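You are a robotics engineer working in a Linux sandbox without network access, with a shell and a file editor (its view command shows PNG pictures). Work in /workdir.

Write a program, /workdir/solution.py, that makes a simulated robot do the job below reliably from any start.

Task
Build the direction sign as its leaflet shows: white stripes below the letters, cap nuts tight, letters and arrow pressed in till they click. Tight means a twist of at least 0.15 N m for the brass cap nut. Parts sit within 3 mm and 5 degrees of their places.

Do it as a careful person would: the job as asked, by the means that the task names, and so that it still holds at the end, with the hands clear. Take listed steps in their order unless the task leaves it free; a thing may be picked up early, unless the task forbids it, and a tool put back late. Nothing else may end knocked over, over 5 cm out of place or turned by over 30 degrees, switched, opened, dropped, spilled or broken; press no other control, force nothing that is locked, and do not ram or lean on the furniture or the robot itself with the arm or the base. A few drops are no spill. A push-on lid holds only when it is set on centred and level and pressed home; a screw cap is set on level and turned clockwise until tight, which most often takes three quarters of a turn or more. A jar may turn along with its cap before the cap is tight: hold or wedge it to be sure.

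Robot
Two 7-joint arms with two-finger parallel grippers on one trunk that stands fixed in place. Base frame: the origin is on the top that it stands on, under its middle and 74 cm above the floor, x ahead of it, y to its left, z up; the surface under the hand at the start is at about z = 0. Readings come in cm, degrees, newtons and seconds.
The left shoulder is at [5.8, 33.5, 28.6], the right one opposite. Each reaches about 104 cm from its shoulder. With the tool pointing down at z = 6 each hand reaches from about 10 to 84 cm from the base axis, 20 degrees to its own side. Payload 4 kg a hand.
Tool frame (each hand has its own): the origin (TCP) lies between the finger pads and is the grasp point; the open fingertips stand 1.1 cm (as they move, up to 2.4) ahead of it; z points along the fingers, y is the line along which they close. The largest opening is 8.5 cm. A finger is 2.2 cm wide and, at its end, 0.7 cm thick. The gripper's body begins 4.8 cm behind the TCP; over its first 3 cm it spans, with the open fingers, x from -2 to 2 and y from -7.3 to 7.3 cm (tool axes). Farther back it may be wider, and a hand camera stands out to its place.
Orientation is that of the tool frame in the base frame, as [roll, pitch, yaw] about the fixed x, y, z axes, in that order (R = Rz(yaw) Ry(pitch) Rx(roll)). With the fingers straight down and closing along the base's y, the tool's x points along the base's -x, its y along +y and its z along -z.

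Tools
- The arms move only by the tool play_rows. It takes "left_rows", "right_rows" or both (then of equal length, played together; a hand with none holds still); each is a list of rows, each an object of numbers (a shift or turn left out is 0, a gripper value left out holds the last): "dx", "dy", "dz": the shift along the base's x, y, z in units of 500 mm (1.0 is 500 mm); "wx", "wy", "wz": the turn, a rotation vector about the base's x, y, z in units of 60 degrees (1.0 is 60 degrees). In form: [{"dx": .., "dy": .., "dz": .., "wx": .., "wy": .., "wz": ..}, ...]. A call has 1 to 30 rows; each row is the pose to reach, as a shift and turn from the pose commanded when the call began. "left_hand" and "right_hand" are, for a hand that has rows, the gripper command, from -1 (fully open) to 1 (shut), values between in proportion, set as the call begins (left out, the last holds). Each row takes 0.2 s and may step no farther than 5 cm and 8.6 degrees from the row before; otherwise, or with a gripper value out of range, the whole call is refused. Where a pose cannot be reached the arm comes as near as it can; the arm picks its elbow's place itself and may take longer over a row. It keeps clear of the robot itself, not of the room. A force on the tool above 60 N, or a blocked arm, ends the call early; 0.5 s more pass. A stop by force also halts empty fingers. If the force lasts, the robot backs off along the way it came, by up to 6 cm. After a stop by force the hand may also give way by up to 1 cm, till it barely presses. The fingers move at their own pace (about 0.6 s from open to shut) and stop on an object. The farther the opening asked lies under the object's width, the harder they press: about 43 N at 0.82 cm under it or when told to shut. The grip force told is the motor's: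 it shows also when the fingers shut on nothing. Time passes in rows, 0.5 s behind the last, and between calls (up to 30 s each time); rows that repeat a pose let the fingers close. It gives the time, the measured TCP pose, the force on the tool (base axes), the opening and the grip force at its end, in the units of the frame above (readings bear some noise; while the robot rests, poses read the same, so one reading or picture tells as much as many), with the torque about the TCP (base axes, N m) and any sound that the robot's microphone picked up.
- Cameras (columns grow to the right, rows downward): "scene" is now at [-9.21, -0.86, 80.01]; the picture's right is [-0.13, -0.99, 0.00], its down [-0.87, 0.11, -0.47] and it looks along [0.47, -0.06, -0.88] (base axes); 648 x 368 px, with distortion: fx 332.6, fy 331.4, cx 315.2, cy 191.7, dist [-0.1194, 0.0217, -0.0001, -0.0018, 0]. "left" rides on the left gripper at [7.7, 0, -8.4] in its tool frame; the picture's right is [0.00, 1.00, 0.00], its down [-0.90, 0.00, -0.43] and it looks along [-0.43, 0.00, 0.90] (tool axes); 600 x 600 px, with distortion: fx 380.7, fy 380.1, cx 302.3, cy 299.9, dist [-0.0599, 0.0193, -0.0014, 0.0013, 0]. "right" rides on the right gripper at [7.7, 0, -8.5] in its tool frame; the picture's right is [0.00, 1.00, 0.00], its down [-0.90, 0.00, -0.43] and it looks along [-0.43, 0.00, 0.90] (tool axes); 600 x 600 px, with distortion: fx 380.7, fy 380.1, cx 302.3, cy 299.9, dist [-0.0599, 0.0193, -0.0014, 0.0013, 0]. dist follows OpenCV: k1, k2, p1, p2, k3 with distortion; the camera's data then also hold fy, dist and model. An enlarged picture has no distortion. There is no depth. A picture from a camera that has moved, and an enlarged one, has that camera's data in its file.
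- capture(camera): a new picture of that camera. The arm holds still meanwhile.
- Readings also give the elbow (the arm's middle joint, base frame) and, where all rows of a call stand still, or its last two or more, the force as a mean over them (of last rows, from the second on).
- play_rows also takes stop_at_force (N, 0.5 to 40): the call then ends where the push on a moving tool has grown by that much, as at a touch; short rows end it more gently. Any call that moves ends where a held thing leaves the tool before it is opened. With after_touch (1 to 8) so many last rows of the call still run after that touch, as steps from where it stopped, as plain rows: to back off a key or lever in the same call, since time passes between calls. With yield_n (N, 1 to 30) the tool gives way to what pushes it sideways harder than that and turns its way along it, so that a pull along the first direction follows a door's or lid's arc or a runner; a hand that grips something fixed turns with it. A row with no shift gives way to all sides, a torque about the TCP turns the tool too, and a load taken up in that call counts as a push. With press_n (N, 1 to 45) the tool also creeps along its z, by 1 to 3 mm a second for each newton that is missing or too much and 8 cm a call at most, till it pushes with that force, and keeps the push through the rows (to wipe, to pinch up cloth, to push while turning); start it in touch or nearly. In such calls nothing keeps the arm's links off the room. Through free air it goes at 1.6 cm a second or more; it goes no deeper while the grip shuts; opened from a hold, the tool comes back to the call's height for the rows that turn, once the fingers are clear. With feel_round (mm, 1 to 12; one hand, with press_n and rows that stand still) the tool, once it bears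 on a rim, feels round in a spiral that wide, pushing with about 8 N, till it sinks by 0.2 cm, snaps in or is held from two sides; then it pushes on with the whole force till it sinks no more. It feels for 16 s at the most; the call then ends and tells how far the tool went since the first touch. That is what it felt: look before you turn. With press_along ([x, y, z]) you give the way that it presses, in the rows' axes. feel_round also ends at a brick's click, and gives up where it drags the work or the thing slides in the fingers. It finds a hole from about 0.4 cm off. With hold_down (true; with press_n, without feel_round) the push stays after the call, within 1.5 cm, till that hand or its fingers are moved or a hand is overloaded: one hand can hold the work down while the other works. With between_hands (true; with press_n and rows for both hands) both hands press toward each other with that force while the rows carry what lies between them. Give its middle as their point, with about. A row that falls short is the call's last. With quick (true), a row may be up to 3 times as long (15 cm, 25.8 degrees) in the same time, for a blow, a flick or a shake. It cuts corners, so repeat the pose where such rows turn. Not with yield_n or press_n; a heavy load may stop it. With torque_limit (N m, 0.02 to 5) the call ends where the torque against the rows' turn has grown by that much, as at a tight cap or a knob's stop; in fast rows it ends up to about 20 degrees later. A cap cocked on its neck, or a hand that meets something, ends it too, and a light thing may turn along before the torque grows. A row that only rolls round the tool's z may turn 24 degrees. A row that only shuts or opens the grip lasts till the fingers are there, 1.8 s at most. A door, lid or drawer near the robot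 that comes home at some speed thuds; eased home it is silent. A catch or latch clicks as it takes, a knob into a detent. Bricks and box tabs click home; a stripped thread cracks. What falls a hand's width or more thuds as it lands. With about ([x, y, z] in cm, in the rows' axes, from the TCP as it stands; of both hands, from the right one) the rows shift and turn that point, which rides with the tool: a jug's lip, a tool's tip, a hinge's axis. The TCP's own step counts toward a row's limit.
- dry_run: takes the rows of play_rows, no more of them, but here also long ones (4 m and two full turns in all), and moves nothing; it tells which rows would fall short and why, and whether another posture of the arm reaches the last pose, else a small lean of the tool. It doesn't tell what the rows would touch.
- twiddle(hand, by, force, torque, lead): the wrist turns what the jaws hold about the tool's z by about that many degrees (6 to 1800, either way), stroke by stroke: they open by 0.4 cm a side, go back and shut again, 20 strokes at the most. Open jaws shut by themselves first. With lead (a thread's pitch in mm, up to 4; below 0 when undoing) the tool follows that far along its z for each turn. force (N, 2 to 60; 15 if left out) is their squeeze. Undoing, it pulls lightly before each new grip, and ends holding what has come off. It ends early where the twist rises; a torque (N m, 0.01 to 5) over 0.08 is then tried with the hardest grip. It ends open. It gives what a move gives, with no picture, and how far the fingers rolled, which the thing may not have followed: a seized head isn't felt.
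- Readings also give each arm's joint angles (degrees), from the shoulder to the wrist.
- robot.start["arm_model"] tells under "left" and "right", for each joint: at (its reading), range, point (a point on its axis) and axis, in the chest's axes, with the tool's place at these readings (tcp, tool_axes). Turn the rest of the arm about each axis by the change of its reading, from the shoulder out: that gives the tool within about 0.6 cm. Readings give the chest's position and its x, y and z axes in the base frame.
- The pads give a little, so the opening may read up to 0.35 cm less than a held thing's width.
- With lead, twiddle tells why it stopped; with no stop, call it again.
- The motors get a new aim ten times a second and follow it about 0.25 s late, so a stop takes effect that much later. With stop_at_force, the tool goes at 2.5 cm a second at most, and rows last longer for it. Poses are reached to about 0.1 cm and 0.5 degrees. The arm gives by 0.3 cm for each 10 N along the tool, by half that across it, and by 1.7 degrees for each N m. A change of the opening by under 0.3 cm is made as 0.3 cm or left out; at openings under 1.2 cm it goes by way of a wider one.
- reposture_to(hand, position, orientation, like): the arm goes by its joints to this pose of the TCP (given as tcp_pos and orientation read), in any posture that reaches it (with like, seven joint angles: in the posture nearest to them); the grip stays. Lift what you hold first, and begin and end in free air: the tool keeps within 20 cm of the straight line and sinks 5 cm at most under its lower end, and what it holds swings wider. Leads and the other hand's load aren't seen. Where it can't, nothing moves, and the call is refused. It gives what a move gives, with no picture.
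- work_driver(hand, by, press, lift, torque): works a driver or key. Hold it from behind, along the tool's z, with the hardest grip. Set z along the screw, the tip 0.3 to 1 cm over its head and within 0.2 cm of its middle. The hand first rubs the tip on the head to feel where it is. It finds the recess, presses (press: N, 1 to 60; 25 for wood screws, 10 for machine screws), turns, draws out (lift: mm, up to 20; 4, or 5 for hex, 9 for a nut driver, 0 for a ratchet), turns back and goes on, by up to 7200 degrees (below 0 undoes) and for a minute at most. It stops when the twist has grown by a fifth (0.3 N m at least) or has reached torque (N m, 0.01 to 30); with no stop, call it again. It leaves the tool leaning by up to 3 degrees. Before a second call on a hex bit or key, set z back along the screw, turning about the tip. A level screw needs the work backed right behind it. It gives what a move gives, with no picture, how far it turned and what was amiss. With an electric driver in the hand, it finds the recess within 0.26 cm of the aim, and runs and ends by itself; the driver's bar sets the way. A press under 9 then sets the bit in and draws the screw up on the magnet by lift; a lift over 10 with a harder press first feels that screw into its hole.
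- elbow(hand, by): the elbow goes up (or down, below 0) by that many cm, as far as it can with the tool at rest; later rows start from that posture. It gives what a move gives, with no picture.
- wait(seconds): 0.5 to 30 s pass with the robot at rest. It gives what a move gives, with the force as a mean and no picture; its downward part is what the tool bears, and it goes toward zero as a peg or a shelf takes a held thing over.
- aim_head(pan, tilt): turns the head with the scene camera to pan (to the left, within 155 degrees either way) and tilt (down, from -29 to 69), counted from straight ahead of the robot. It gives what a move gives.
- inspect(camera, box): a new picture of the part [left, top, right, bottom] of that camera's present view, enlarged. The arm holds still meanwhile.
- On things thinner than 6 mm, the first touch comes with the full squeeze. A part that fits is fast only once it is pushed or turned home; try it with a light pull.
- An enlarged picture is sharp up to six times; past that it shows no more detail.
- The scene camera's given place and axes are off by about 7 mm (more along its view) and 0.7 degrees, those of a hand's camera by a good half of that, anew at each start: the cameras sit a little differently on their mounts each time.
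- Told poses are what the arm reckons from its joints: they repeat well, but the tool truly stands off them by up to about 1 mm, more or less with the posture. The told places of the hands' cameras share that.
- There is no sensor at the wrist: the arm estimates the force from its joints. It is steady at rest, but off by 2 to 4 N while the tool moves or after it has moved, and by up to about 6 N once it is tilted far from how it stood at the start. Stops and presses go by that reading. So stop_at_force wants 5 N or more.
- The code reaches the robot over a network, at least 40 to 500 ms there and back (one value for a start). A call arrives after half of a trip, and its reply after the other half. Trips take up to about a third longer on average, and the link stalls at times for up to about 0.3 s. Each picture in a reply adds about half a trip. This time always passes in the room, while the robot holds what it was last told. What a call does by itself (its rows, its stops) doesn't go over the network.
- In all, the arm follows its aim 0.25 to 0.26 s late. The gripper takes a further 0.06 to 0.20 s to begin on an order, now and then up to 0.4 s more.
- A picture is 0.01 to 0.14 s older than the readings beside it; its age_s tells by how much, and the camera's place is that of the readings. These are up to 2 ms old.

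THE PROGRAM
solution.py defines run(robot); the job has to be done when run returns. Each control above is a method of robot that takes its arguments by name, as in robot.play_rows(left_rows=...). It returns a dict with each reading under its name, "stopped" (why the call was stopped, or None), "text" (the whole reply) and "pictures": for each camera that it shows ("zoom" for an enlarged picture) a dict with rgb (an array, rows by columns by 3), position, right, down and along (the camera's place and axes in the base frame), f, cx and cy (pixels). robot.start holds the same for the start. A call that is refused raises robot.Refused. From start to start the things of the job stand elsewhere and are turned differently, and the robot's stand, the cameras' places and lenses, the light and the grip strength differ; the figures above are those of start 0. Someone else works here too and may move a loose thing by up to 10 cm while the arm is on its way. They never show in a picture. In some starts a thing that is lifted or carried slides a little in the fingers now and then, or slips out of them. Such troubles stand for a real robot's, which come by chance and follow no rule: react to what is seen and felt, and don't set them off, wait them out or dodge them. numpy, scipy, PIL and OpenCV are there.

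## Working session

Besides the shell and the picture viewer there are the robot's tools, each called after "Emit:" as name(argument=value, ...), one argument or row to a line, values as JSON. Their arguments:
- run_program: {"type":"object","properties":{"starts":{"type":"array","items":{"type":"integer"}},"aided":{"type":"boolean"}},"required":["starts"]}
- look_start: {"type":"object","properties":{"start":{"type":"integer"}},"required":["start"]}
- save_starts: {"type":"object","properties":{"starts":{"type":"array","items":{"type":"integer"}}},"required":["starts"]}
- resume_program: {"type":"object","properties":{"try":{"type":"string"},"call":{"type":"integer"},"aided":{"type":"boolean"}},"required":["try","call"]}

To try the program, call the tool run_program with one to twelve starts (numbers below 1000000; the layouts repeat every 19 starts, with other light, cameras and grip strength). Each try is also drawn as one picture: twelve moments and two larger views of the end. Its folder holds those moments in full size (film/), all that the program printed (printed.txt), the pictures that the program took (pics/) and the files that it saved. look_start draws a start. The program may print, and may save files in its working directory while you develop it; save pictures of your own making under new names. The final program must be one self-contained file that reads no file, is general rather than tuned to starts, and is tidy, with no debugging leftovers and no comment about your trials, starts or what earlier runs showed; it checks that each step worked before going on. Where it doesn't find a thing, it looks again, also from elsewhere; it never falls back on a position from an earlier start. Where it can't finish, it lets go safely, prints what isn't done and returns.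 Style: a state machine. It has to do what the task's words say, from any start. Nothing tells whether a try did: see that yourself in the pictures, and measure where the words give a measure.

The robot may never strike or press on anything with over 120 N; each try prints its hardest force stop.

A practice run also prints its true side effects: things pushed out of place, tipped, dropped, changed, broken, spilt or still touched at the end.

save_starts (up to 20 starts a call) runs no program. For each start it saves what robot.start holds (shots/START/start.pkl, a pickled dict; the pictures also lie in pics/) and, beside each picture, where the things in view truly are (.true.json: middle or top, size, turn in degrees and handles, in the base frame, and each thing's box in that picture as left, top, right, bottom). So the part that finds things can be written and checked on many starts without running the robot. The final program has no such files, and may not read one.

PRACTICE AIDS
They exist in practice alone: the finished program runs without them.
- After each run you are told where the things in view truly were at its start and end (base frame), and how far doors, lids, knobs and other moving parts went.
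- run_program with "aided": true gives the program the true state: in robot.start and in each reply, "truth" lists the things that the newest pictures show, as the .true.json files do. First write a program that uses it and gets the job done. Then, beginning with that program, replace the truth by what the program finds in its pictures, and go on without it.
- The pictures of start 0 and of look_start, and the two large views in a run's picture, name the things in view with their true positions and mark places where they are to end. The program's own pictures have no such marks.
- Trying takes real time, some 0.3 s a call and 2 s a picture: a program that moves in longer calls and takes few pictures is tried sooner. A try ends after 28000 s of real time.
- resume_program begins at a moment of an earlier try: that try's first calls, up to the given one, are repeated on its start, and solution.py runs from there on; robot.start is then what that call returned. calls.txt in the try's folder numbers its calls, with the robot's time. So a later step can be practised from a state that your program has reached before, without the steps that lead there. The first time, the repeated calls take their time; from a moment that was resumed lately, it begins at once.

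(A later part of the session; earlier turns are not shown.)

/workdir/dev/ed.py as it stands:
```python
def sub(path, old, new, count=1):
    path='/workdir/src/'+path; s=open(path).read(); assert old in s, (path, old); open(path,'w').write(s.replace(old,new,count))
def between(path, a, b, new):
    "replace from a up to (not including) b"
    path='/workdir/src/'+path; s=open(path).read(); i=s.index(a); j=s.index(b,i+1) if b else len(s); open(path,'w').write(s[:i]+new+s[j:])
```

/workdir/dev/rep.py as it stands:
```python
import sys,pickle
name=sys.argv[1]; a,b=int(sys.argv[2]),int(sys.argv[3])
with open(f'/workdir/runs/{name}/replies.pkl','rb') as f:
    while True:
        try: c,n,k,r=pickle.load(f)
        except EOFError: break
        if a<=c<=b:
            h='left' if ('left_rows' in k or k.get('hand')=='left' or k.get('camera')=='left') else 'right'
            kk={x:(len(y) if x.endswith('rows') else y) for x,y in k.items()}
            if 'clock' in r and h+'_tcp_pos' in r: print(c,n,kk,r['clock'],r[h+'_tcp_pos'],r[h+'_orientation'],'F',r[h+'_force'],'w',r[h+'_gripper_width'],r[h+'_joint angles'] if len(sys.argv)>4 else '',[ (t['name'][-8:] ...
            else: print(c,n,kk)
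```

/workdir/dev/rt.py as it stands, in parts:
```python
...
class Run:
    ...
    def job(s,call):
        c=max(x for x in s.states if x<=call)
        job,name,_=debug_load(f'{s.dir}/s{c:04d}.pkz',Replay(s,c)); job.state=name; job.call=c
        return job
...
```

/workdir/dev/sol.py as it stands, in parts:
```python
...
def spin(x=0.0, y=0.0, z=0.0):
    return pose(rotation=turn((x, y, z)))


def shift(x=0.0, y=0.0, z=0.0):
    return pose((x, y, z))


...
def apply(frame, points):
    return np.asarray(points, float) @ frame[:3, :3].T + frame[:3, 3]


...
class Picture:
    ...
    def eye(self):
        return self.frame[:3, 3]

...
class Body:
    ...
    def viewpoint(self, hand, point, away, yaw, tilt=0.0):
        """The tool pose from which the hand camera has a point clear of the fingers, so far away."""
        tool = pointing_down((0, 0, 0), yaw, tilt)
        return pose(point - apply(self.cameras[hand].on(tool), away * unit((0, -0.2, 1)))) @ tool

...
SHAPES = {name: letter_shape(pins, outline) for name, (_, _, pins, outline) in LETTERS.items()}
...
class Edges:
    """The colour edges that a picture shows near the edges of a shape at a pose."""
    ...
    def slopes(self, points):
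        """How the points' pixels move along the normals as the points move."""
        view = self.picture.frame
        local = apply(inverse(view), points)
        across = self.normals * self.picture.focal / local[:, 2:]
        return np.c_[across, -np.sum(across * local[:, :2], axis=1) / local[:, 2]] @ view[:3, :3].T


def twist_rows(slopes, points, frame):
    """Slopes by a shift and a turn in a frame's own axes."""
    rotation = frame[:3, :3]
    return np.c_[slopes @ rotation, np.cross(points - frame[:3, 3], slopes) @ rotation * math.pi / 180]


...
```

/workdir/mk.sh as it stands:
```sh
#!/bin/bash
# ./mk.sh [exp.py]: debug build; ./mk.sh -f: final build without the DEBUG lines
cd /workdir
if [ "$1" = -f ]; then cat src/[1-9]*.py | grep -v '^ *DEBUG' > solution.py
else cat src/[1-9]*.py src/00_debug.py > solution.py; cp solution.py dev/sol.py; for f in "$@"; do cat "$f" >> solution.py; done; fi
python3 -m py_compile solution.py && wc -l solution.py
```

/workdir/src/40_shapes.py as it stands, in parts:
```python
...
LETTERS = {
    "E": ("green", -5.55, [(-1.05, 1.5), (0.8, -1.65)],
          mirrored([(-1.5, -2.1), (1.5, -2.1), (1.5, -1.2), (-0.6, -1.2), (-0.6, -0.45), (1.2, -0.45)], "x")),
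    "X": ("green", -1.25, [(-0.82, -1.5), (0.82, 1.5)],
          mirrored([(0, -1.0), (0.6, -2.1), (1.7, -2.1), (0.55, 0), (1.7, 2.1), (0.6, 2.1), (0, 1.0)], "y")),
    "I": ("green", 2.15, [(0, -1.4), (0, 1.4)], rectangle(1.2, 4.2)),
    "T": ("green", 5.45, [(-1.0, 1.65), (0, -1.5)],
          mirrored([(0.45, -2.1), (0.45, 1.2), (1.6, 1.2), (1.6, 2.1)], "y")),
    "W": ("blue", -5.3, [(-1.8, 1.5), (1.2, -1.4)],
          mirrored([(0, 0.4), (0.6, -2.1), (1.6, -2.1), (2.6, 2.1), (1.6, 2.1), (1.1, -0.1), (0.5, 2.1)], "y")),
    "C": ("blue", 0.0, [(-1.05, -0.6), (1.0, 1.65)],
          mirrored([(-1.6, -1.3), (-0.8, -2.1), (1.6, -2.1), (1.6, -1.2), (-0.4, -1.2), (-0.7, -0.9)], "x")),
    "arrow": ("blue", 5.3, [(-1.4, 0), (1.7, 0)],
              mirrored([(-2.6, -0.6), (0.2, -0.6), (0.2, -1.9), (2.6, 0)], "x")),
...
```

```bash
cd /workdir/dev && python3 - <<'E'
from ed import *
f='40_shapes.py'
sub(f,'"green", -5.55,','"green", -5.6,'); sub(f,'"green", -1.25,','"green", -1.3,'); sub(f,'"green", 2.15,','"green", 2.1,'); sub(f,'"green", 5.45,','"green", 5.4,')
sub(f,'"blue", -5.3, [(-1.8, 1.5), (1.2, -1.4)]','"blue", -5.2, [(-1.95, 1.5), (1.1, -1.4)]')
sub(f,'"blue", 0.0, [(-1.05, -0.6), (1.0, 1.65)]','"blue", 0.1, [(-1.15, -0.6), (0.9, 1.65)]')
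sub(f,'"blue", 5.3, [(-1.4, 0), (1.7, 0)]','"blue", 5.7, [(-1.8, 0), (1.3, 0)]')
E
cd .. ; ./mk.sh; dev/L 019_start0 186 248; dev/L 019_start7 172 210
```

```text
2472 solution.py
[186 315s] == check barrel left cpu 25
[187 315s] seated barrel [-0.033 -0.002 0.054 0.003 -0.12 -0.007] 0.95 [33.399 -9.139 0.03 ] -90.57
[187 315s] == choose barrel left cpu 26
[187 315s] plan green [ 37. -37.9 1.9] right final [37.9 -9.2 3. ] cost 0.5 grasp 5.8 0 0 0.9 1.0
[187 315s] == look green right cpu 26
[188 317s] reposture left [ 64. 50. -7. 71. 7. 59. -102.] [ 0. -25. 0. 75. 0. 108. -102.]
[192 324s] large green 0.84
[192 324s] large fit green [ 37.1 -37.9 1.6] -1 0.3 0.8
[192 324s] plan green [ 37.1 -37.9 1.9] right final [37.9 -9.2 3. ] cost 0.5 grasp 5.8 0 0 0.9 1.0
[192 324s] == take green right cpu 26
[195 329s] refined green [ 37.061 -37.939 1.918] [-0.03 0.01 0.04 -0.05 0.14 0.02] [0.78 0.86]
[198 334s] gripped 5.8 43.1 [-0.3 1.8 0.1] [ 0.012 0.012 -0.033 0.055 -0.052 0.414]
[199 335s] == aim green right cpu 26
[202 340s] in hand green [ 0.059 -0.036 -0.027 -0.148 0.128 0.213] 0.92 opening 5.8
[203 340s] plate [33.347 -9.151 0.002] -90.86 [ 0.012 -0.052 -0.029 0.06 -0.09 -0.286] 0.67 0.67
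[206 344s] in hand green [ 0. -0. 0. 0.09 0.053 -0.013] 0.94 opening 5.8
[207 344s] plate [33.335 -9.154 0.013] -90.82 [ 0.003 -0.012 0.011 -0.003 0.005 0.035] 0.42 0.68
[207 344s] == insert green right cpu 28
[208 346s] over the seat [ 0.006 -0.023 0.011 -0.14 -0.013 -0.023] [ 0.9 -1.3 0.2]
[209 349s] > play_rows ['stopped in row 9 (right hand): touch']
[209 349s] inserted green height 0.599 True [-0.1 0.9 -0.5] [ 0.026 0.017 0. -0.14 -0.014 0.077]
[209 349s] == release green right cpu 28
[211 352s] == check green right cpu 28
[212 352s] seated green [ 0.044 0.001 0.011 0.026 -0.133 -0.22 ] 0.91 [33.294 -9.034 0.012] -91.02
[212 352s] == choose green right cpu 28
[212 352s] plan blue [ 37. -46.9 1.9] right final [28.8 -9. 3. ] cost 0.5 grasp 5.8 0 0 0.9 1.0
[212 352s] == look blue right cpu 28
[212 352s] reposture right [ 72. 38. 52. 114. -41. 48. -88.] [-49. -17. 0. 118. -16. 66. 54.]
[215 362s] large blue 0.84
[215 362s] large fit blue [ 37.2 -46.9 1.6] -1 0.1 0.8
[215 362s] plan blue [ 37.2 -46.9 1.9] right final [28.8 -9. 3. ] cost 0.5 grasp 5.8 0 0 0.9 1.0
[215 362s] == take blue right cpu 29
[218 366s] refined blue [ 37.134 -46.916 1.924] [-0.04 0.01 0.03 0.04 0.01 0.02] [0.79 0.89]
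[221 372s] gripped 5.8 42.1 [-1.1 0.9 0.3] [ 0.009 0.054 -0.026 -0.317 -0.004 -0.096]
[222 373s] == aim blue right cpu 29
[225 378s] in hand blue [ 0.059 -0.033 -0.002 0.033 0.163 -0.24 ] 0.95 opening 5.8
[226 378s] plate [33.365 -9.111 -0.102] -91.2 [ 0.076 0.073 -0.114 0.722 0.082 -0.174] 0.81 0.82
[229 382s] in hand blue [ 0.001 -0.001 0.004 0.294 0.018 -0.006] 0.95 opening 5.8
[230 382s] plate [33.298 -9.135 -0.002] -91.24 [ 0.025 -0.065 0.101 -0.624 -0.08 -0.044] 0.88 0.89
[230 382s] == insert blue right cpu 30
[231 384s] over the seat [ 0.008 0.031 0.005 0.248 -0.009 0.105] [1.3 0.8 0. ]
[232 386s] > play_rows ['stopped in row 6 (right hand): touch']
[232 386s] inserted blue height 1.336 True [0.3 0. 1.7] [-0.092 0.002 -0. 0.248 -0.009 0.105]
[232 386s] == aim blue right cpu 30
[235 389s] in hand blue [-0.001 -0.001 -0.004 -0.185 -0.097 -0.014] 0.95 opening 5.8
[236 389s] plate [33.351 -9.138 -0.074] -91.25 [ 0.002 0.053 -0.071 0.438 -0.035 -0.007] 0.84 0.85
[239 392s] in hand blue [ 0.002 0.001 0.006 0.194 0.008 -0.003] 0.95 opening 5.8
[240 392s] plate [33.313 -9.152 0.01 ] -91.34 [ 0.015 -0.037 0.084 -0.346 -0.196 -0.087] 0.86 0.86
[240 392s] == insert blue right cpu 31
[241 395s] over the seat [-0.035 0.01 0.017 -0.135 0.05 -0.073] [-1.3 0.6 0.3]
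[242 396s] > play_rows ['stopped in row 6 (right hand): touch']
[242 396s] inserted blue height 1.323 True [ 1.2 1.6 -1.5] [-0.056 -0.02 -0. -0.035 -0.05 -0.074]
[242 396s] == feel blue right cpu 31
[243 401s] > play_rows ['the right tool went since the first touch: [-0.13, -0.14, -1.3]', 'stopped in row 2 (right hand): it sank and bears again, or is held from two si
[243 401s] felt 0.033 [-1.3 1. 3. ] [ 0.077 0.118 0.001 0.168 0.452 -0.371]
[244 402s] == release blue right cpu 31
[246 404s] == check blue right cpu 31
[247 404s] seated blue [-0.033 -0.035 0.036 -0.01 0.192 0.22 ] 0.92 [33.298 -9.149 0.011] -91.29
[247 404s] == choose blue right cpu 31
[247 404s] plan nut [ 48.2 -14.1 0.6] right final [ 37.5 -21.4 3.7] cost 0.3 grasp 2.19 0 0.0 0.45 0.83
[247 404s] == look nut right cpu 34
[174 303s] large blue 0.85
[174 303s] large fit blue [ 37.1 -52. 1.5] 0 0.1 0.77
[174 303s] plan blue [ 37.1 -52. 1.8] right final [ 28.6 -12.5 3. ] cost 0.5 grasp 5.8 0 0 0.9 1.0
[174 303s] == take blue right cpu 36
[177 306s] refined blue [ 37.156 -52.061 1.873] [ 0.01 -0.06 0.05 -0.36 -0.01 0.02] [0.69 0.78]
[180 310s] gripped 5.81 38.8 [ 0.5 -0.8 1. ] [ 0.055 -0.004 0.023 0.358 0.118 -0.013]
[181 311s] == aim blue right cpu 37
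[184 316s] in hand blue [ 0.032 -0.034 0.075 -0.101 0.11 0.071] 0.9 opening 5.81
[185 316s] plate [ 33.108 -12.407 0.082] -89.58 [-0.086 -0.011 0.088 0.351 -0.007 0.053] 0.72 0.59
[188 319s] in hand blue [ 0.004 0.001 0.006 0.108 0.102 -0.019] 0.88 opening 5.81
[189 319s] plate [ 33.164 -12.379 -0.046] -89.54 [-0.028 0.055 -0.128 0.373 0.048 0.034] 0.76 0.66
[189 319s] == insert blue right cpu 38
[194 324s] over the seat [ 0.046 -0.022 -0.02 0.03 0.1 0.4 ] [ 0.6 -0.6 0.6]
[195 326s] > play_rows ['stopped in row 5 (right hand): touch']
[195 326s] inserted blue height 1.31 True [ 0.3 -1.9 0.1] [ 0.086 -0.042 0.001 0.13 0.001 0.401]
[195 326s] == aim blue right cpu 38
[198 328s] in hand blue [-0.009 -0.003 -0.012 -0.087 -0.041 0.026] 0.9 opening 5.81
[199 328s] plate [ 33.172 -12.39 -0.066] -89.54 [ 0.012 0.008 -0.021 -0.178 0.043 0. ] 0.71 0.62
[202 331s] in hand blue [ 0.007 0.003 0.013 0.105 0.03 -0.005] 0.89 opening 5.81
[203 331s] plate [ 33.143 -12.371 -0.015] -89.61 [-0.02 -0.029 0.051 -0.168 -0.198 -0.068] 0.77 0.68
[203 331s] == insert blue right cpu 39
[204 332s] over the seat [-0.021 0.002 0.006 0.196 -0.251 -0.286] [-0.1 -0.6 -0.2]
[205 334s] > play_rows ['stopped in row 5 (right hand): touch']
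[205 334s] inserted blue height 1.364 True [ 1. -1.1 0.4] [-0.071 -0.038 -0. 0.197 0.049 -0.288]
[205 334s] == feel blue right cpu 39
[206 339s] > play_rows ['the right tool went since the first touch: [-0.03, -0.26, -1.31]', 'stopped in row 2 (right hand): it sank and bears again, or is held from two s
[206 339s] felt 0.034 [-0.2 -0.9 4.6] [ 0.179 0.013 0.001 -0.104 0.45 -0.089]
[207 340s] == release blue right cpu 39
[209 342s] == check blue right cpu 39
[210 342s] seated blue [ 0.079 -0.029 0.085 -0.07 0.129 -0.005] 0.8 [ 33.111 -12.412 -0.018] -89.55
[210 342s] == choose blue right cpu 39
[210 342s] plan nut [ 46.2 -16.5 0.6] left final [ 37.7 -24.6 3.6] cost 0.2 grasp 2.19 0 0.0 0.45 0.83
[210 342s] == look nut left cpu 42
[210 342s] reposture right [ 91. 38. 70. 132. -52. 47. -75.] [ 0. -25. 0. 75. 0. 108. -75.]
```

```bash
cd /workdir; grep -n -m3 "aim blue" runs/019_start5/log.txt runs/019_start6/log.txt; for s in 5 6; do c=$(grep -m1 "aim blue" runs/019_start$s/log.txt | sed 's/\[\([0-9]*\).*/\1/'); dev/L 019_start$s $c $((c+48)) | grep -v "==" | head -42; echo; done
```

```text
runs/019_start5/log.txt:418:[214 372s] == aim blue right cpu 42
runs/019_start6/log.txt:390:[246 371s] == aim blue right cpu 40
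runs/019_start6/log.txt:401:[258 390s] == aim blue right cpu 42
runs/019_start6/log.txt:411:[269 406s] == aim blue right cpu 43
[217 376s] in hand blue [ 0.072 0.072 -0.015 -0.2 0.101 0.109] 0.81 opening 5.8
[218 376s] plate [ 34.796 -18.456 0.096] -87.74 [ 0.014 -0.027 0.037 0.186 -0.557 -0.21 ] 0.64 0.53
[221 380s] in hand blue [ 0. 0.002 0.015 -0.085 0.058 -0.01 ] 0.8 opening 5.8
[222 380s] plate [ 34.82 -18.496 0.055] -87.81 [ 0.041 0.022 -0.041 0.068 0.003 -0.073] 0.68 0.56
[224 385s] over the seat [ 0.031 -0.015 0.018 0.246 0.074 0.289] [-0.1 -1.2 -3.2]
[225 387s] > play_rows ['stopped in row 8 (right hand): touch']
[225 387s] inserted blue height 0.682 True [ 1.1 -3. -2.2] [0.069 0.036 0.001 0.245 0.474 0.286]
[228 390s] seated blue [-0.011 -0.083 0.601 0.058 -0.438 -0.024] 0.43 [ 34.812 -18.517 0.053] -87.78
[228 390s] reposture right [ 81. 33. 68. 135. -48. 42. -65.] [ 49. 22. 0. 97. 14. 76. -142.]
[231 397s] plate [ 34.825 -18.445 0.043] -87.54 [-0.071 0.016 -0.01 0.04 0.581 0.239] 0.54 0.42
[233 399s] seated blue [-0.02 -0.082 0.225 0.078 0.177 -0.192] 0.42 [ 34.817 -18.461 0.044] -87.48
[236 403s] large blue 0.42
[236 403s] TROUBLE the blue is not in its seat [ 30.3 -10.4 33.8] 6.65
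[239 407s] large blue 0.19
[239 407s] seen right
[239 407s] reposture right [ 38. 18. 17. 124. 9. 72. -161.] [ 0. -25. 0. 75. 0. 108. -130.]
[243 417s] large blue 0.2
[243 417s] seen left
[246 422s] large blue 0.2
[246 422s] seen left
[249 427s] large blue 0.21
[249 427s] seen left
[253 437s] large blue 0.23
[253 437s] seen right
[257 445s] large blue 0.22
[257 445s] seen right
[261 457s] large blue 0.18
[261 457s] seen right

[250 381s] in hand blue [-0.04 0.125 -0.003 -0.483 -0.033 0.228] 0.88 opening 5.8
[251 381s] plate [ 21.711 -14.077 0.24 ] -84.74 [ 0.195 -0.128 0.203 0.014 0.495 0.045] 0.59 0.64
[254 385s] in hand blue [ 0.003 0.001 -0.009 -0.253 0.125 -0.026] 0.9 opening 5.8
[255 385s] plate [ 21.641 -14.175 0.057] -84.99 [ 0.093 -0.078 -0.182 -0.203 -0.796 -0.255] 0.3 0.32
[258 390s] large plate 0.9
[258 390s] large fit plate [ 21.7 -14. 0.1] -84 0.2 0.59
[261 397s] in hand blue [ 0.002 -0.003 -0.002 -0.16 -0.035 -0.004] 0.91 opening 5.8
[262 397s] plate [ 21.727 -14.053 0.281] -84.67 [ 0.014 0.028 0.281 0.018 0.638 -0.211] 0.6 0.63
[265 401s] in hand blue [0.001 0.004 0.001 0.015 0.034 0.014] 0.91 opening 5.8
[266 401s] plate [ 21.644 -14.155 0.042] -85.04 [ 0.097 -0.092 -0.239 -0.301 -0.929 -0.37 ] 0.28 0.32
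[269 406s] large plate 0.9
[269 406s] large fit plate [ 21.7 -14. 0.1] -84 0.2 0.59
[272 412s] in hand blue [-0.004 0.002 0.011 -0.049 -0.129 0.041] 0.87 opening 5.8
[273 412s] plate [ 21.572 -14.142 0.211] -85.37 [ 0.095 -0.143 0.211 0.193 0.807 -0.908] 0.56 0.62
[276 415s] in hand blue [ 0.003 -0.001 -0.01 -0.004 0.12 -0.027] 0.9 opening 5.8
[277 415s] plate [ 21.529 -14.244 0.009] -85.23 [ 0.1 -0.052 -0.2 -0.152 -1.136 0.14 ] 0.3 0.34
[280 421s] large plate 0.9
[280 421s] large fit plate [ 21.7 -14. 0.1] -84 0.2 0.58
[280 421s] TROUBLE the sign does not look as it should [ 24. -32.9 58.2] 5.8
[284 435s] > play_rows ['stopped in row 19 (right hand): touch']
[286 438s] plan blue [ 36.9 -51.8 2.8] right final [ 17.2 -14.5 3. ] cost 2.0 grasp 5.8 -12 0 0.9 1.0
[290 442s] large blue 0.86
[290 442s] large fit blue [ 37. -51.9 1.8] 1 0.3 0.8
[290 442s] plan blue [ 37. -51.9 2.1] right final [ 17.2 -14.5 3. ] cost 2.0 grasp 5.8 -12 0 0.9 1.0
[293 447s] refined blue [ 37.035 -51.818 2.142] [0.01 0.1 0.08 0.32 0.14 0.05] [0.59 0.85]
```

```bash
cd /workdir; dev/V 019_start5 0218_plate 0222_plate 0228 019_start6 0251_plate 0255_plate 0254_hand; cd dev; python3 - <<'E'
from rt import *
for s,cs in ((5,(222,228,236)),(6,(255,))):
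    R=Run(f'019_start{s}')
    for c in cs:
        print(s,c,[(t['name'],t['centre'],t['yaw'],t['tilt']) for t in R.replies[c][2].get('truth',[]) if 'slat' in t['name'] or 'plate' in t['name']])
E
grep -h -E "calibrated|head" ../runs/019_start?/log.txt | sed 's/  */ /g' | cut -c1-190
```

```text
5 222 [('dark sign backplate', [34.9, -18.4, 2.2], 93.0, 0), ('green sign slat', [39.4, -18.2, 3.3], -87.0, 0), ('blue sign slat', [30.3, -18.5, 6.6], -87.0, 1)]
5 228 [('dark sign backplate', [34.9, -18.4, 2.2], 93.0, 0), ('green sign slat', [39.4, -18.2, 3.3], -87.0, 0), ('blue sign slat', [30.2, -18.6, 4.0], -88.0, 4)]
5 236 [('dark sign backplate', [34.9, -18.4, 2.2], 93.0, 0), ('green sign slat', [39.4, -18.2, 3.3], -87.0, 0), ('blue sign slat', [30.2, -18.6, 4.0], -88.0, 4)]
6 255 [('dark sign backplate', [21.8, -14.0, 2.2], 96.0, 0), ('green sign slat', [26.4, -13.6, 3.3], -84.0, 0), ('blue sign slat', [17.2, -14.5, 6.6], -86.0, 1)]
[15 30s] calibrated left [ 0.043 0.061 0.272 -0.121 0.019 0.061] [36.294 23.992 -0.051] [0.71 0.74 0.7 0.76 0.71 0.72]
[33 79s] calibrated right [-0.078 0.017 0.635 -0.58 -0.375 -0.013] [ 37.121 -37.954 1.592] [0.76 0.73 0.84 0.72 0.69 0.77]
[48 85s] head [ 0.15 -0.1 1.542 0.357 0.296 -0.323]
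[16 28s] calibrated left [-0.438 -0.052 -0.403 -0.056 -0.063 -0.471] [36.237 9.04 -0.105] [0.69 0.66 0.63 0.68 0.62 0.64]
[34 78s] calibrated right [-0.063 0.347 -1.305 0.177 0.134 -0.093] [ 37.04 -52.941 1.59 ] [0.77 0.74 0.77 0.72 0.63 0.73]
[49 85s] head [ 3.055 -0.156 1.136 0.589 -1.709 0.378]
[15 26s] calibrated left [-0.024 0.097 0.366 0.063 0.273 -0.388] [36.091 23.971 -0.052] [0.67 0.6 0.64 0.7 0.55 0.61]
[32 68s] calibrated right [-0.1 0.422 -0.829 0.505 0.319 -0.266] [ 37.075 -38.045 1.772] [0.73 0.55 0.7 0.61 0.6 0.63]
[44 73s] head [ 0.189 0.341 0.764 0.124 -0.559 -0.445]
[15 31s] calibrated left [-0.066 0.081 -0.285 -0.434 0.091 -0.495] [36.236 28.982 -0.159] [0.62 0.56 0.6 0.57 0.61 0.6 ]
[33 72s] calibrated right [ 0.594 0.256 0.514 -0.326 -0.158 0.779] [ 37.065 -33.247 1.381] [0.78 0.7 0.63 0.74 0.36 0.28]
[51 113s] calibrated right [ 0.643 0.64 0.407 0.169 0.375 -1.221] [ 37.095 -33.145 1.585] [0.78 0.6 0.87 0.81 0.72 0.79]
[66 120s] head [-2.4 -1.176 0.046 -1.003 1.351 -0.494]
[19 56s] calibrated left [ 0.22 -0.092 0.746 0.404 0.168 -0.616] [26.239 23.999 -0.092] [0.61 0.64 0.62 0.61 0.6 0.62]
[38 111s] calibrated right [ 0.234 -0.041 -0.887 -0.328 0.241 -0.348] [ 27.092 -38.043 1.583] [0.78 0.82 0.8 0.82 0.79 0.81]
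[50 118s] head [-0.182 0.325 -0.304 0.14 0.109 0.242]
[15 30s] calibrated left [-0.35 -0.244 -0.384 0.076 -0.278 0.2 ] [36.247 18.983 -0.17 ] [0.75 0.66 0.71 0.75 0.62 0.72]
[33 72s] calibrated right [ 0.258 0.421 -0.749 -0.171 0.05 0.327] [ 37.074 -43.022 1.582] [0.73 0.57 0.68 0.58 0.58 0.63]
[48 79s] head [-3.652 0.262 -1.533 -0.346 1.627 -0.609]
[15 30s] calibrated left [-0.063 -0.345 0.231 -0.113 -0.134 0.04 ] [36.222 19.053 -0.017] [0.76 0.73 0.73 0.8 0.67 0.75]
[33 70s] calibrated right [-0.11 0.507 0.377 0.477 0.653 -1.051] [ 36.921 -42.974 1.811] [0.73 0.53 0.81 0.59 0.6 0.65]
[45 76s] head [-0.023 -1.173 -1.575 -1.121 0.34 0.047]
[18 50s] calibrated left [ 0.038 0.678 -0.39 -0.159 -0.332 -0.509] [36.189 19.056 0.001] [0.7 0.68 0.66 0.76 0.64 0.64]
[36 100s] calibrated right [-0.106 -0.041 0.133 0.076 0.267 -0.187] [ 37.132 -43.044 1.577] [0.74 0.57 0.74 0.63 0.62 0.7 ]
[48 106s] head [ 2.384 1.32 1.506 1.254 -1.437 -1.046]
[15 32s] calibrated left [ 0.197 -0.205 0.469 -0.633 -0.093 0.002] [36.262 19.023 0.008] [0.68 0.68 0.69 0.69 0.67 0.68]
[33 75s] calibrated right [-0.404 -0.154 -0.234 -0.029 -0.755 1.658] [ 37.161 -43.011 1.464] [0.73 0.5 0.78 0.77 0.55 0.74]
[48 82s] head [-2.08 1.986 0.444 1.562 0.99 0.582]
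[15 28s] calibrated left [-0.564 0.083 -0.324 -0.122 -0.162 -0.55 ] [36.172 19.015 -0.009] [0.68 0.65 0.66 0.65 0.63 0.64]
[33 65s] calibrated right [ 0.098 0.225 0.193 -0.063 -0.651 0.22 ] [ 37.052 -42.973 1.63 ] [0.74 0.66 0.75 0.64 0.62 0.69]
[45 71s] head [ 0.193 -0.019 -0.19 0.031 -0.815 -0.215]
```

View /workdir/view/a.png

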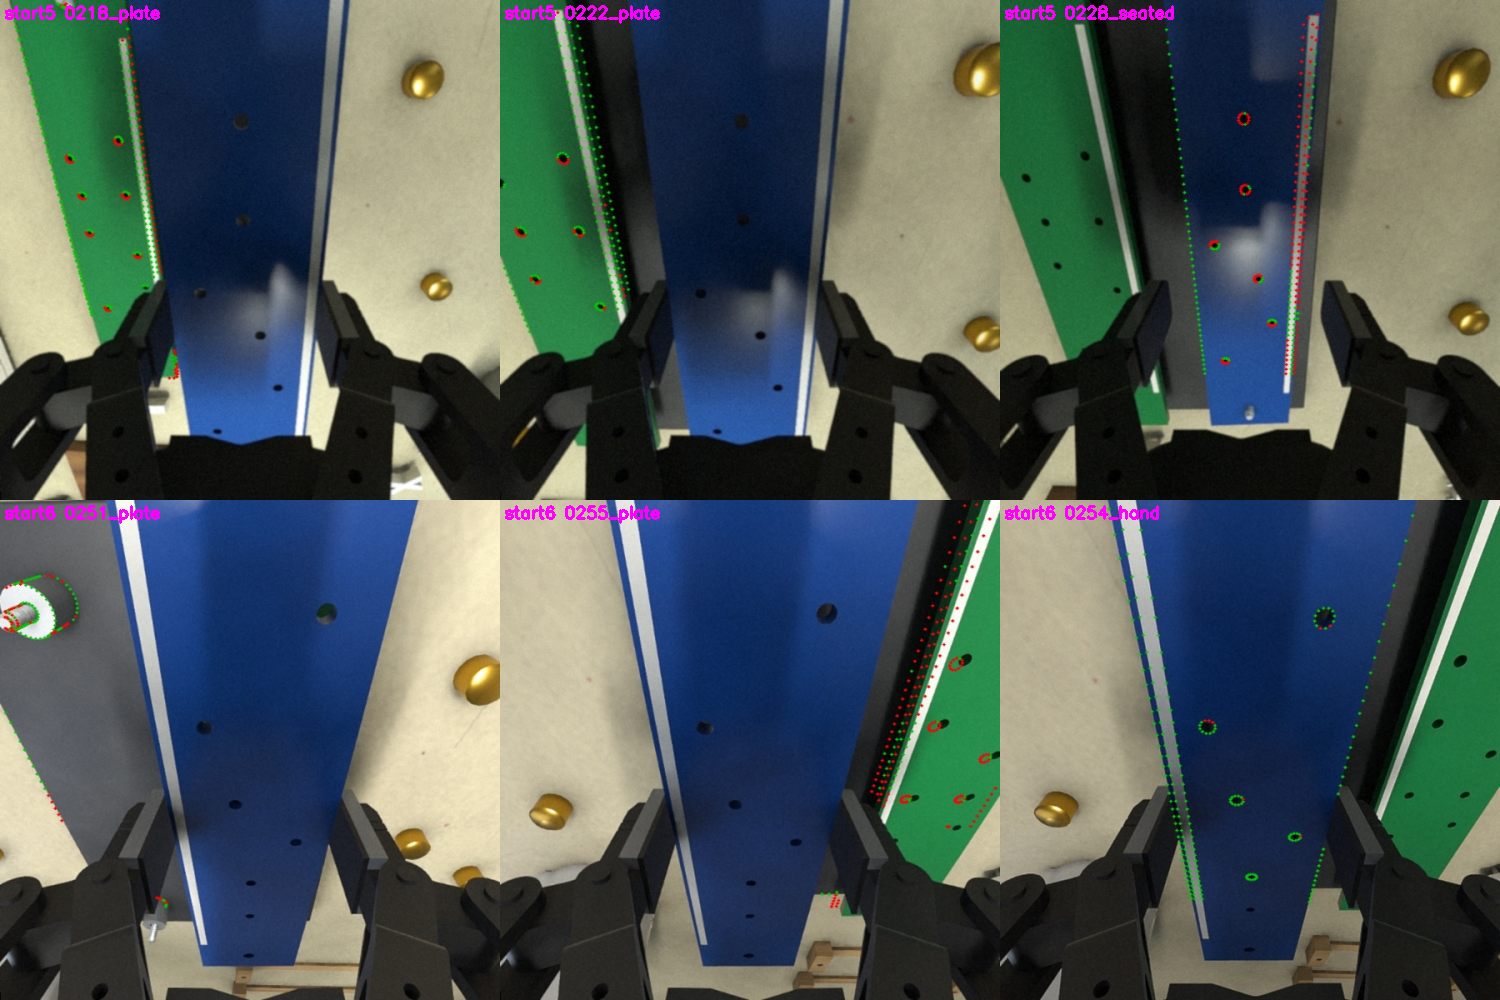

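```bash
cd /workdir/dev && cat > q8.py <<'E'
from rt import *
import copy
R=Run('019_start0'); job=R.job(R.states[1]); b=job.body; cam=b.cameras['right']
def info(views,kinds,noise=(0.02,0.04)):
    objs=[(SHAPES[k],F) for k,F in kinds]; n=6+6*len(objs)
    N=np.zeros((n,n)); N[:6,:6]=np.eye(6)
    for k in range(len(objs)): N[6+6*k:12+6*k,6+6*k:12+6*k]=np.diag(1/np.array((3,3,.15,.2,.2,5))**2)
    for tool in views:
        p=copy.copy(cam.first); p.told=tool@cam.mount; p.spheres=np.zeros((0,4)); p.smoothed={}
        p.cover=[(SHAPES["finger"], tool @ spin(z=side) @ shift(0, 4.26, 1.1)) for side in (0, 180)] + [(SHAPES["palm"], tool)]
        M=np.zeros((n+6,n+6)); M[n:,n:]=np.diag(1/np.repeat(noise,3)**2)
        for k,(sh,F) in enumerate(objs):
            e=Edges(p,sh,F,0.03); pts=apply(F,e.local); sl=e.slopes(pts)
            rows=np.zeros((len(pts),n+6)); rows[:,6+6*k:12+6*k]=twist_rows(sl,pts,F); rows[:,:6]=-twist_rows(sl,pts,p.frame); rows[:,n:]=-twist_rows(sl,pts,tool)
            M+=rows.T@rows/2.0**2
        N+=M[:n,:n]-M[:n,n:]@np.linalg.solve(M[n:,n:],M[n:,:n])
    return np.sqrt(np.diag(np.linalg.inv(N)))[:6].round(3)
g=('green',shift(37,-38,1.6)); bl=('blue',shift(37,-47,1.6)); bo=('board',shift(37,-38,0))
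mid=np.array([37,-38,2.])
old=((0, 13, 40), (60, -8, 26), (125, 24, 27), (10, 34, 24), (-55, -8, 28), (-120, 20, 25))
V=[b.viewpoint('right',mid,a,y,t) for y,t,a in old]
for nm,o in (('green',[g]),('both',[g,bl]),('board',[bo])):
    print(nm,'old',info(V,o))
    for d in (6,9,12):
        V2=[v@shift(0,s*d) for v in V for s in (-1,1)]
        print(nm,'pairs y',d,info(V2,o))
    V3=[v@shift(0,s*10) for v,s in zip(V,(0,1,-1,1,-1,1))]; print(nm,'single',info(V3,o))
    V4=[v@shift(0,s*10) for v in V for s in (-1,1)]+[V[3]@shift(0,0,-14),V[3]@shift(0,0,6),V[3]@shift(-8,0,0),V[3]@shift(8,0,0)]; print(nm,'plus',info(V4,o))
E
python3 q8.py
```

```text
green old [0.042 0.047 0.039 0.094 0.112 0.36 ]
green pairs y 6 [0.025 0.032 0.029 0.063 0.049 0.07 ]
green pairs y 9 [0.024 0.031 0.029 0.062 0.045 0.049]
green pairs y 12 [0.024 0.033 0.031 0.065 0.043 0.038]
green single [0.035 0.045 0.041 0.086 0.066 0.07 ]
green plus [0.02  0.025 0.026 0.052 0.038 0.042]
both old [0.027 0.029 0.036 0.055 0.063 0.187]
both pairs y 6 [0.018 0.02  0.026 0.039 0.035 0.064]
both pairs y 9 [0.018 0.021 0.027 0.039 0.034 0.047]
both pairs y 12 [0.018 0.021 0.028 0.039 0.033 0.037]
both single [0.025 0.031 0.039 0.055 0.048 0.066]
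both plus [0.015 0.017 0.024 0.034 0.029 0.04 ]
board old [0.04  0.043 0.039 0.08  0.097 0.27 ]
board pairs y 6 [0.023 0.029 0.028 0.054 0.044 0.07 ]
board pairs y 9 [0.022 0.028 0.029 0.051 0.04  0.05 ]
board pairs y 12 [0.021 0.028 0.03  0.052 0.038 0.039]
board single [0.029 0.041 0.041 0.074 0.054 0.071]
board plus [0.019 0.022 0.025 0.043 0.035 0.043]
```

```bash
cd /workdir; grep -n -i -E "60 N|above|blocked|overload" runs/019_start?/log.txt | cut -c1-260 | head; dev/L 019_start9 786 803 | cut -c1-250; cd dev; python3 rep.py 019_start9 790 795 | cut -c1-200
```

```text
runs/019_start9/log.txt:906:[792 1296s]    > play_rows ['the left tool went since the first touch: [-0.3, -0.09, 0.34]', 'stops so far: 1, the hardest at 60 N', 'stopped in row 2 (left hand): the force on the tool passed its limit at 60 N (the readings are fro
runs/019_start9/log.txt:909:[793 1297s]    > play_rows ['stops so far: 1, the hardest at 60 N']
runs/019_start9/log.txt:910:[794 1298s]    > play_rows ['stops so far: 1, the hardest at 60 N']
runs/019_start9/log.txt:913:[796 1299s]    > play_rows ['stops so far: 1, the hardest at 60 N']
runs/019_start9/log.txt:915:[797 1300s]    > play_rows ['stops so far: 1, the hardest at 60 N']
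runs/019_start9/log.txt:917:[799 1302s]    > play_rows ['stops so far: 1, the hardest at 60 N']
runs/019_start9/log.txt:919:[801 1304s]    > play_rows ['stops so far: 1, the hardest at 60 N']
runs/019_start9/log.txt:942:[803 1313s]    > play_rows ['stops so far: 1, the hardest at 60 N']
runs/019_start9/log.txt:944:[804 1314s]    > play_rows ['stops so far: 1, the hardest at 60 N']
runs/019_start9/log.txt:970:[806 1319s]    > play_rows ['stops so far: 1, the hardest at 60 N']
[788 1286s] in hand arrow [ 0.028 0.011 -0.023 0.007 -0.2 0.085] 0.78 opening 1.2
[789 1286s] plate [ 34.17 -13.379 0.055] -90.38 [-0.018 0.005 0.009 0.09 0.092 0.009] 0.68 0.72
[789 1286s] seat blue [-0.079 -0.012 -0.002 -0. -0.001 -0.401] 0.93
[789 1286s] == insert arrow left cpu 103
[790 1288s] over the seat [ 0.011 -0.006 0.028 0.002 0.027 -0.343] [ 0.5 -2.4 1.2]
[791 1290s] > play_rows ['stopped in row 6 (left hand): touch']
[791 1290s] inserted arrow height 0.741 True [-0.5 -0.7 1.3] [-0.031 0.025 0.003 0.101 -0.274 -0.342]
[791 1290s] == feel arrow left cpu 103
[792 1296s] > play_rows ['the left tool went since the first touch: [-0.3, -0.09, 0.34]', 'stops so far: 1, the hardest at 60 N', 'stopped in row 2 (left hand): the force
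[792 1296s] felt 1.071 [-0.4 -0.5 3.8] [-0.165 -0.253 0.015 0.128 0.028 -0.044]
[792 1296s] == aim arrow left cpu 103
[793 1297s] > play_rows ['stops so far: 1, the hardest at 60 N']
[794 1298s] > play_rows ['stops so far: 1, the hardest at 60 N']
[795 1298s] TROUBLE the arrow is not in the fingers as it should be [ 29.5 -17.3 15.8] 0.0
[795 1298s] == recover arrow left cpu 103
[796 1299s] > play_rows ['stops so far: 1, the hardest at 60 N']
[796 1299s] == check arrow left cpu 103
[797 1300s] > play_rows ['stops so far: 1, the hardest at 60 N']
[798 1300s] plate [ 34.152 -13.445 -0.014] -90.59 [ 0.067 -0.017 -0.068 -0.307 -0.602 -0.206] 0.72 0.7
[799 1302s] > play_rows ['stops so far: 1, the hardest at 60 N']
[800 1302s] seated arrow [-0.001 0.01 -0.152 -1.854 0.311 -0.081] 0.14 [ 34.104 -13.433 -0.013] -90.48
[801 1304s] > play_rows ['stops so far: 1, the hardest at 60 N']
[802 1304s] seen left ('arrow', [28.0, -19.4, 4.9], 0.69)
[802 1304s] TROUBLE the arrow is not in its seat [ 30.1 -21.8 18.5] 0.0
[802 1304s] == recover arrow left cpu 107
[802 1304s] == choose arrow left cpu 107
[802 1304s] plan arrow [ 28. -19.4 4.9] left final [ 29.6 -18.7 3.6] cost 0.9 grasp 1.2 0 0 0.45 0.83
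[802 1304s] == look arrow left cpu 107
[803 1313s] > play_rows ['stops so far: 1, the hardest at 60 N']
790 play_rows {'left_rows': 2} 1288.4 [29.52, -17.36, 8.15] [-179.7, 4.9, 89.3] F [0.5, -2.4, 1.2] w 1.2  []
791 play_rows {'left_rows': 6, 'stop_at_force': 10} 1290.4 [29.55, -17.4, 7.72] [-179.6, 5.2, 89.3] F [-0.5, -0.7, 1.3] w 1.2  []
792 play_rows {'left_rows': 2, 'press_n': 9, 'feel_round': 3, 'press_along': [0, 0, -1]} 1295.6 [29.27, -17.53, 8.05] [-179.6, 4.9, 89.0] F [-0.4, -0.5, 3.8] w 0.0  []
793 play_rows {'left_rows': 1} 1296.6 [29.24, -17.47, 10.3] [-179.6, 5.0, 89.0] F [-0.4, -0.8, 0.5] w 0.0  []
794 play_rows {'left_rows': 3} 1297.7 [29.5, -17.34, 15.81] [-179.6, 5.1, 89.0] F [0.1, -0.6, 0.2] w 0.0  []
795 inspect {'camera': 'left', 'box': [203, 259, 433, 489]}
```

```bash
cd /workdir; grep -h -E "^ *\[[0-9]+ [0-9]+s\] +> " runs/019_start?/log.txt | sed -E 's/\[[0-9]+ [0-9]+s\]//; s/[-0-9.]+/N/g; s/left|right/H/g' | sort | uniq -c | sort -rn | cut -c1-330 | head -20
```

```text
    321     > play_rows ['stops so far: N, the hardest at N N']
    163     > play_rows ['stopped in row N (H hand): touch']
     55     > play_rows ['the H tool went since the first touch: [N, N, N]', 'stopped in row N (H hand): it sank and bears again, or is held from two sides; the commanded pose is now the measured one']
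     30     > play_rows ['heard: snap']
     22     > play_rows ['stops so far: N, the hardest at N N', 'stopped in row N (H hand): touch']
     10     > play_rows ['the H tool went since the first touch: [N, N, N]']
      7     > play_rows ['the H tool went since the first touch: [N, N, N]', 'stops so far: N, the hardest at N N', 'stopped in row N (H hand): it sank and bears again, or is held from two sides; the commanded pose is now the measured one']
      5     > play_rows ['the H tool went since the first touch: [N, N, N]', 'stops so far: N, the hardest at N N']
      1     > play_rows ['the H wrist leant on something, up to N N']
      1     > play_rows ['the H tool went since the first touch: [N, N, N]', 'stops so far: N, the hardest at N N', 'stopped in row N (H hand): the force on the tool passed its limit at N N (the readings are from after the stop); the commanded pose is now the measured one']
      1     > play_rows ['stopped in row N (H hand): the held thing H the tool; the commanded pose is now the measured one']
      1     > play_rows ['heard: snap', 'stops so far: N, the hardest at N N']
      1     > play_rows ['heard: pop']
      1     > play_rows ['heard: pop', 'stops so far: N, the hardest at N N']
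      1     > play_rows ['H hand out of reach, approached as far as the arm can: row N (row N: the arm would meet the other arm; short by N cm and N degrees)']
```

```bash
cd /workdir; grep -n -E "leant|held thing|meet the other" runs/019_start?/log.txt | cut -c1-200; for s in 0 1 2 3 4 5 6 7 8 9; do echo "== $s"; grep -E "== insert barrel|inserted barrel|felt|== insert (green|blue|nut)" runs/019_start$s/log.txt | awk '/insert (green|blue|nut)/{exit} {print}' | sed -E 's/ +/ /g; s/\[[0-9]+ [0-9]+s\] //; s/== insert barrel (l|r)[a-z]* cpu [0-9]+/\1/; s/inserted barrel height ([-0-9.]{1,4})[0-9]* .*/\1/; s/felt ([-0-9.]+) \[[^]]*\] \[ ?([-0-9.]+) ([-0-9.]+) .*/felt(\1: \2 \3)/' | tr '\n' ' '; echo; grep "inserted nut" runs/019_start$s/log.txt | awk '{printf "%s ", $6}'; echo; done
```

```text
runs/019_start0/log.txt:587:[540 1069s]    > play_rows ['the left wrist leant on something, up to 11 N']
runs/019_start0/log.txt:606:[552 1094s]    > play_rows ['stopped in row 1 (left hand): the held thing left the tool; the commanded pose is now the measured one']
runs/019_start6/log.txt:573:[416 682s]    > play_rows ['left hand out of reach, approached as far as the arm can: row 12 (row 12: the arm would meet the other arm; short by 1.4 cm and 1.0 degrees)']
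== 0
r 3.21 r 3.20 felt(0.108: 0.147 0.238) r 3.25 r 3.23 felt(0.133: 0.018 0.24) l 3.21 l 0.11 l 0.00 
0.623 0.576 0.604 0.688 
== 1
l 0.09 r 3.24 r 3.22 felt(0.11: 0.218 0.145) r 0.16 l 0.08 

== 2
r 0.16 r 0.15 l 3.17 l 3.18 felt(0.094: 0.229 -0.047) r 0.11 
0.606 0.749 0.579 0.611 
== 3
r 0.09 r 0.10 l 3.18 l 0.08 l 0.08 
0.591 0.71 0.64 0.696 
== 4
l 0.08 r 3.24 r 3.21 felt(0.118: 0.21 0.145) l 0.17 

== 5
r 0.23 l 3.28 l 0.13 l 3.38 l 3.39 felt(0.289: 0.098 0.022) l 0.12 

== 6
l 0.10 l 0.13 l 0.09 l 0.07 

== 7
r 0.07 l 0.10 l 0.10 l 0.08 
0.581 0.655 0.728 0.66 
== 8
l 0.04 l 0.08 r 3.14 r 0.07 

== 9
l 0.13 l 3.39 l 3.32 felt(0.196: 0.167 0.07) r 0.04 r 3.24 r 3.24 felt(0.133: 0.186 0.02) 
0.561 0.644 0.741 0.603 
```

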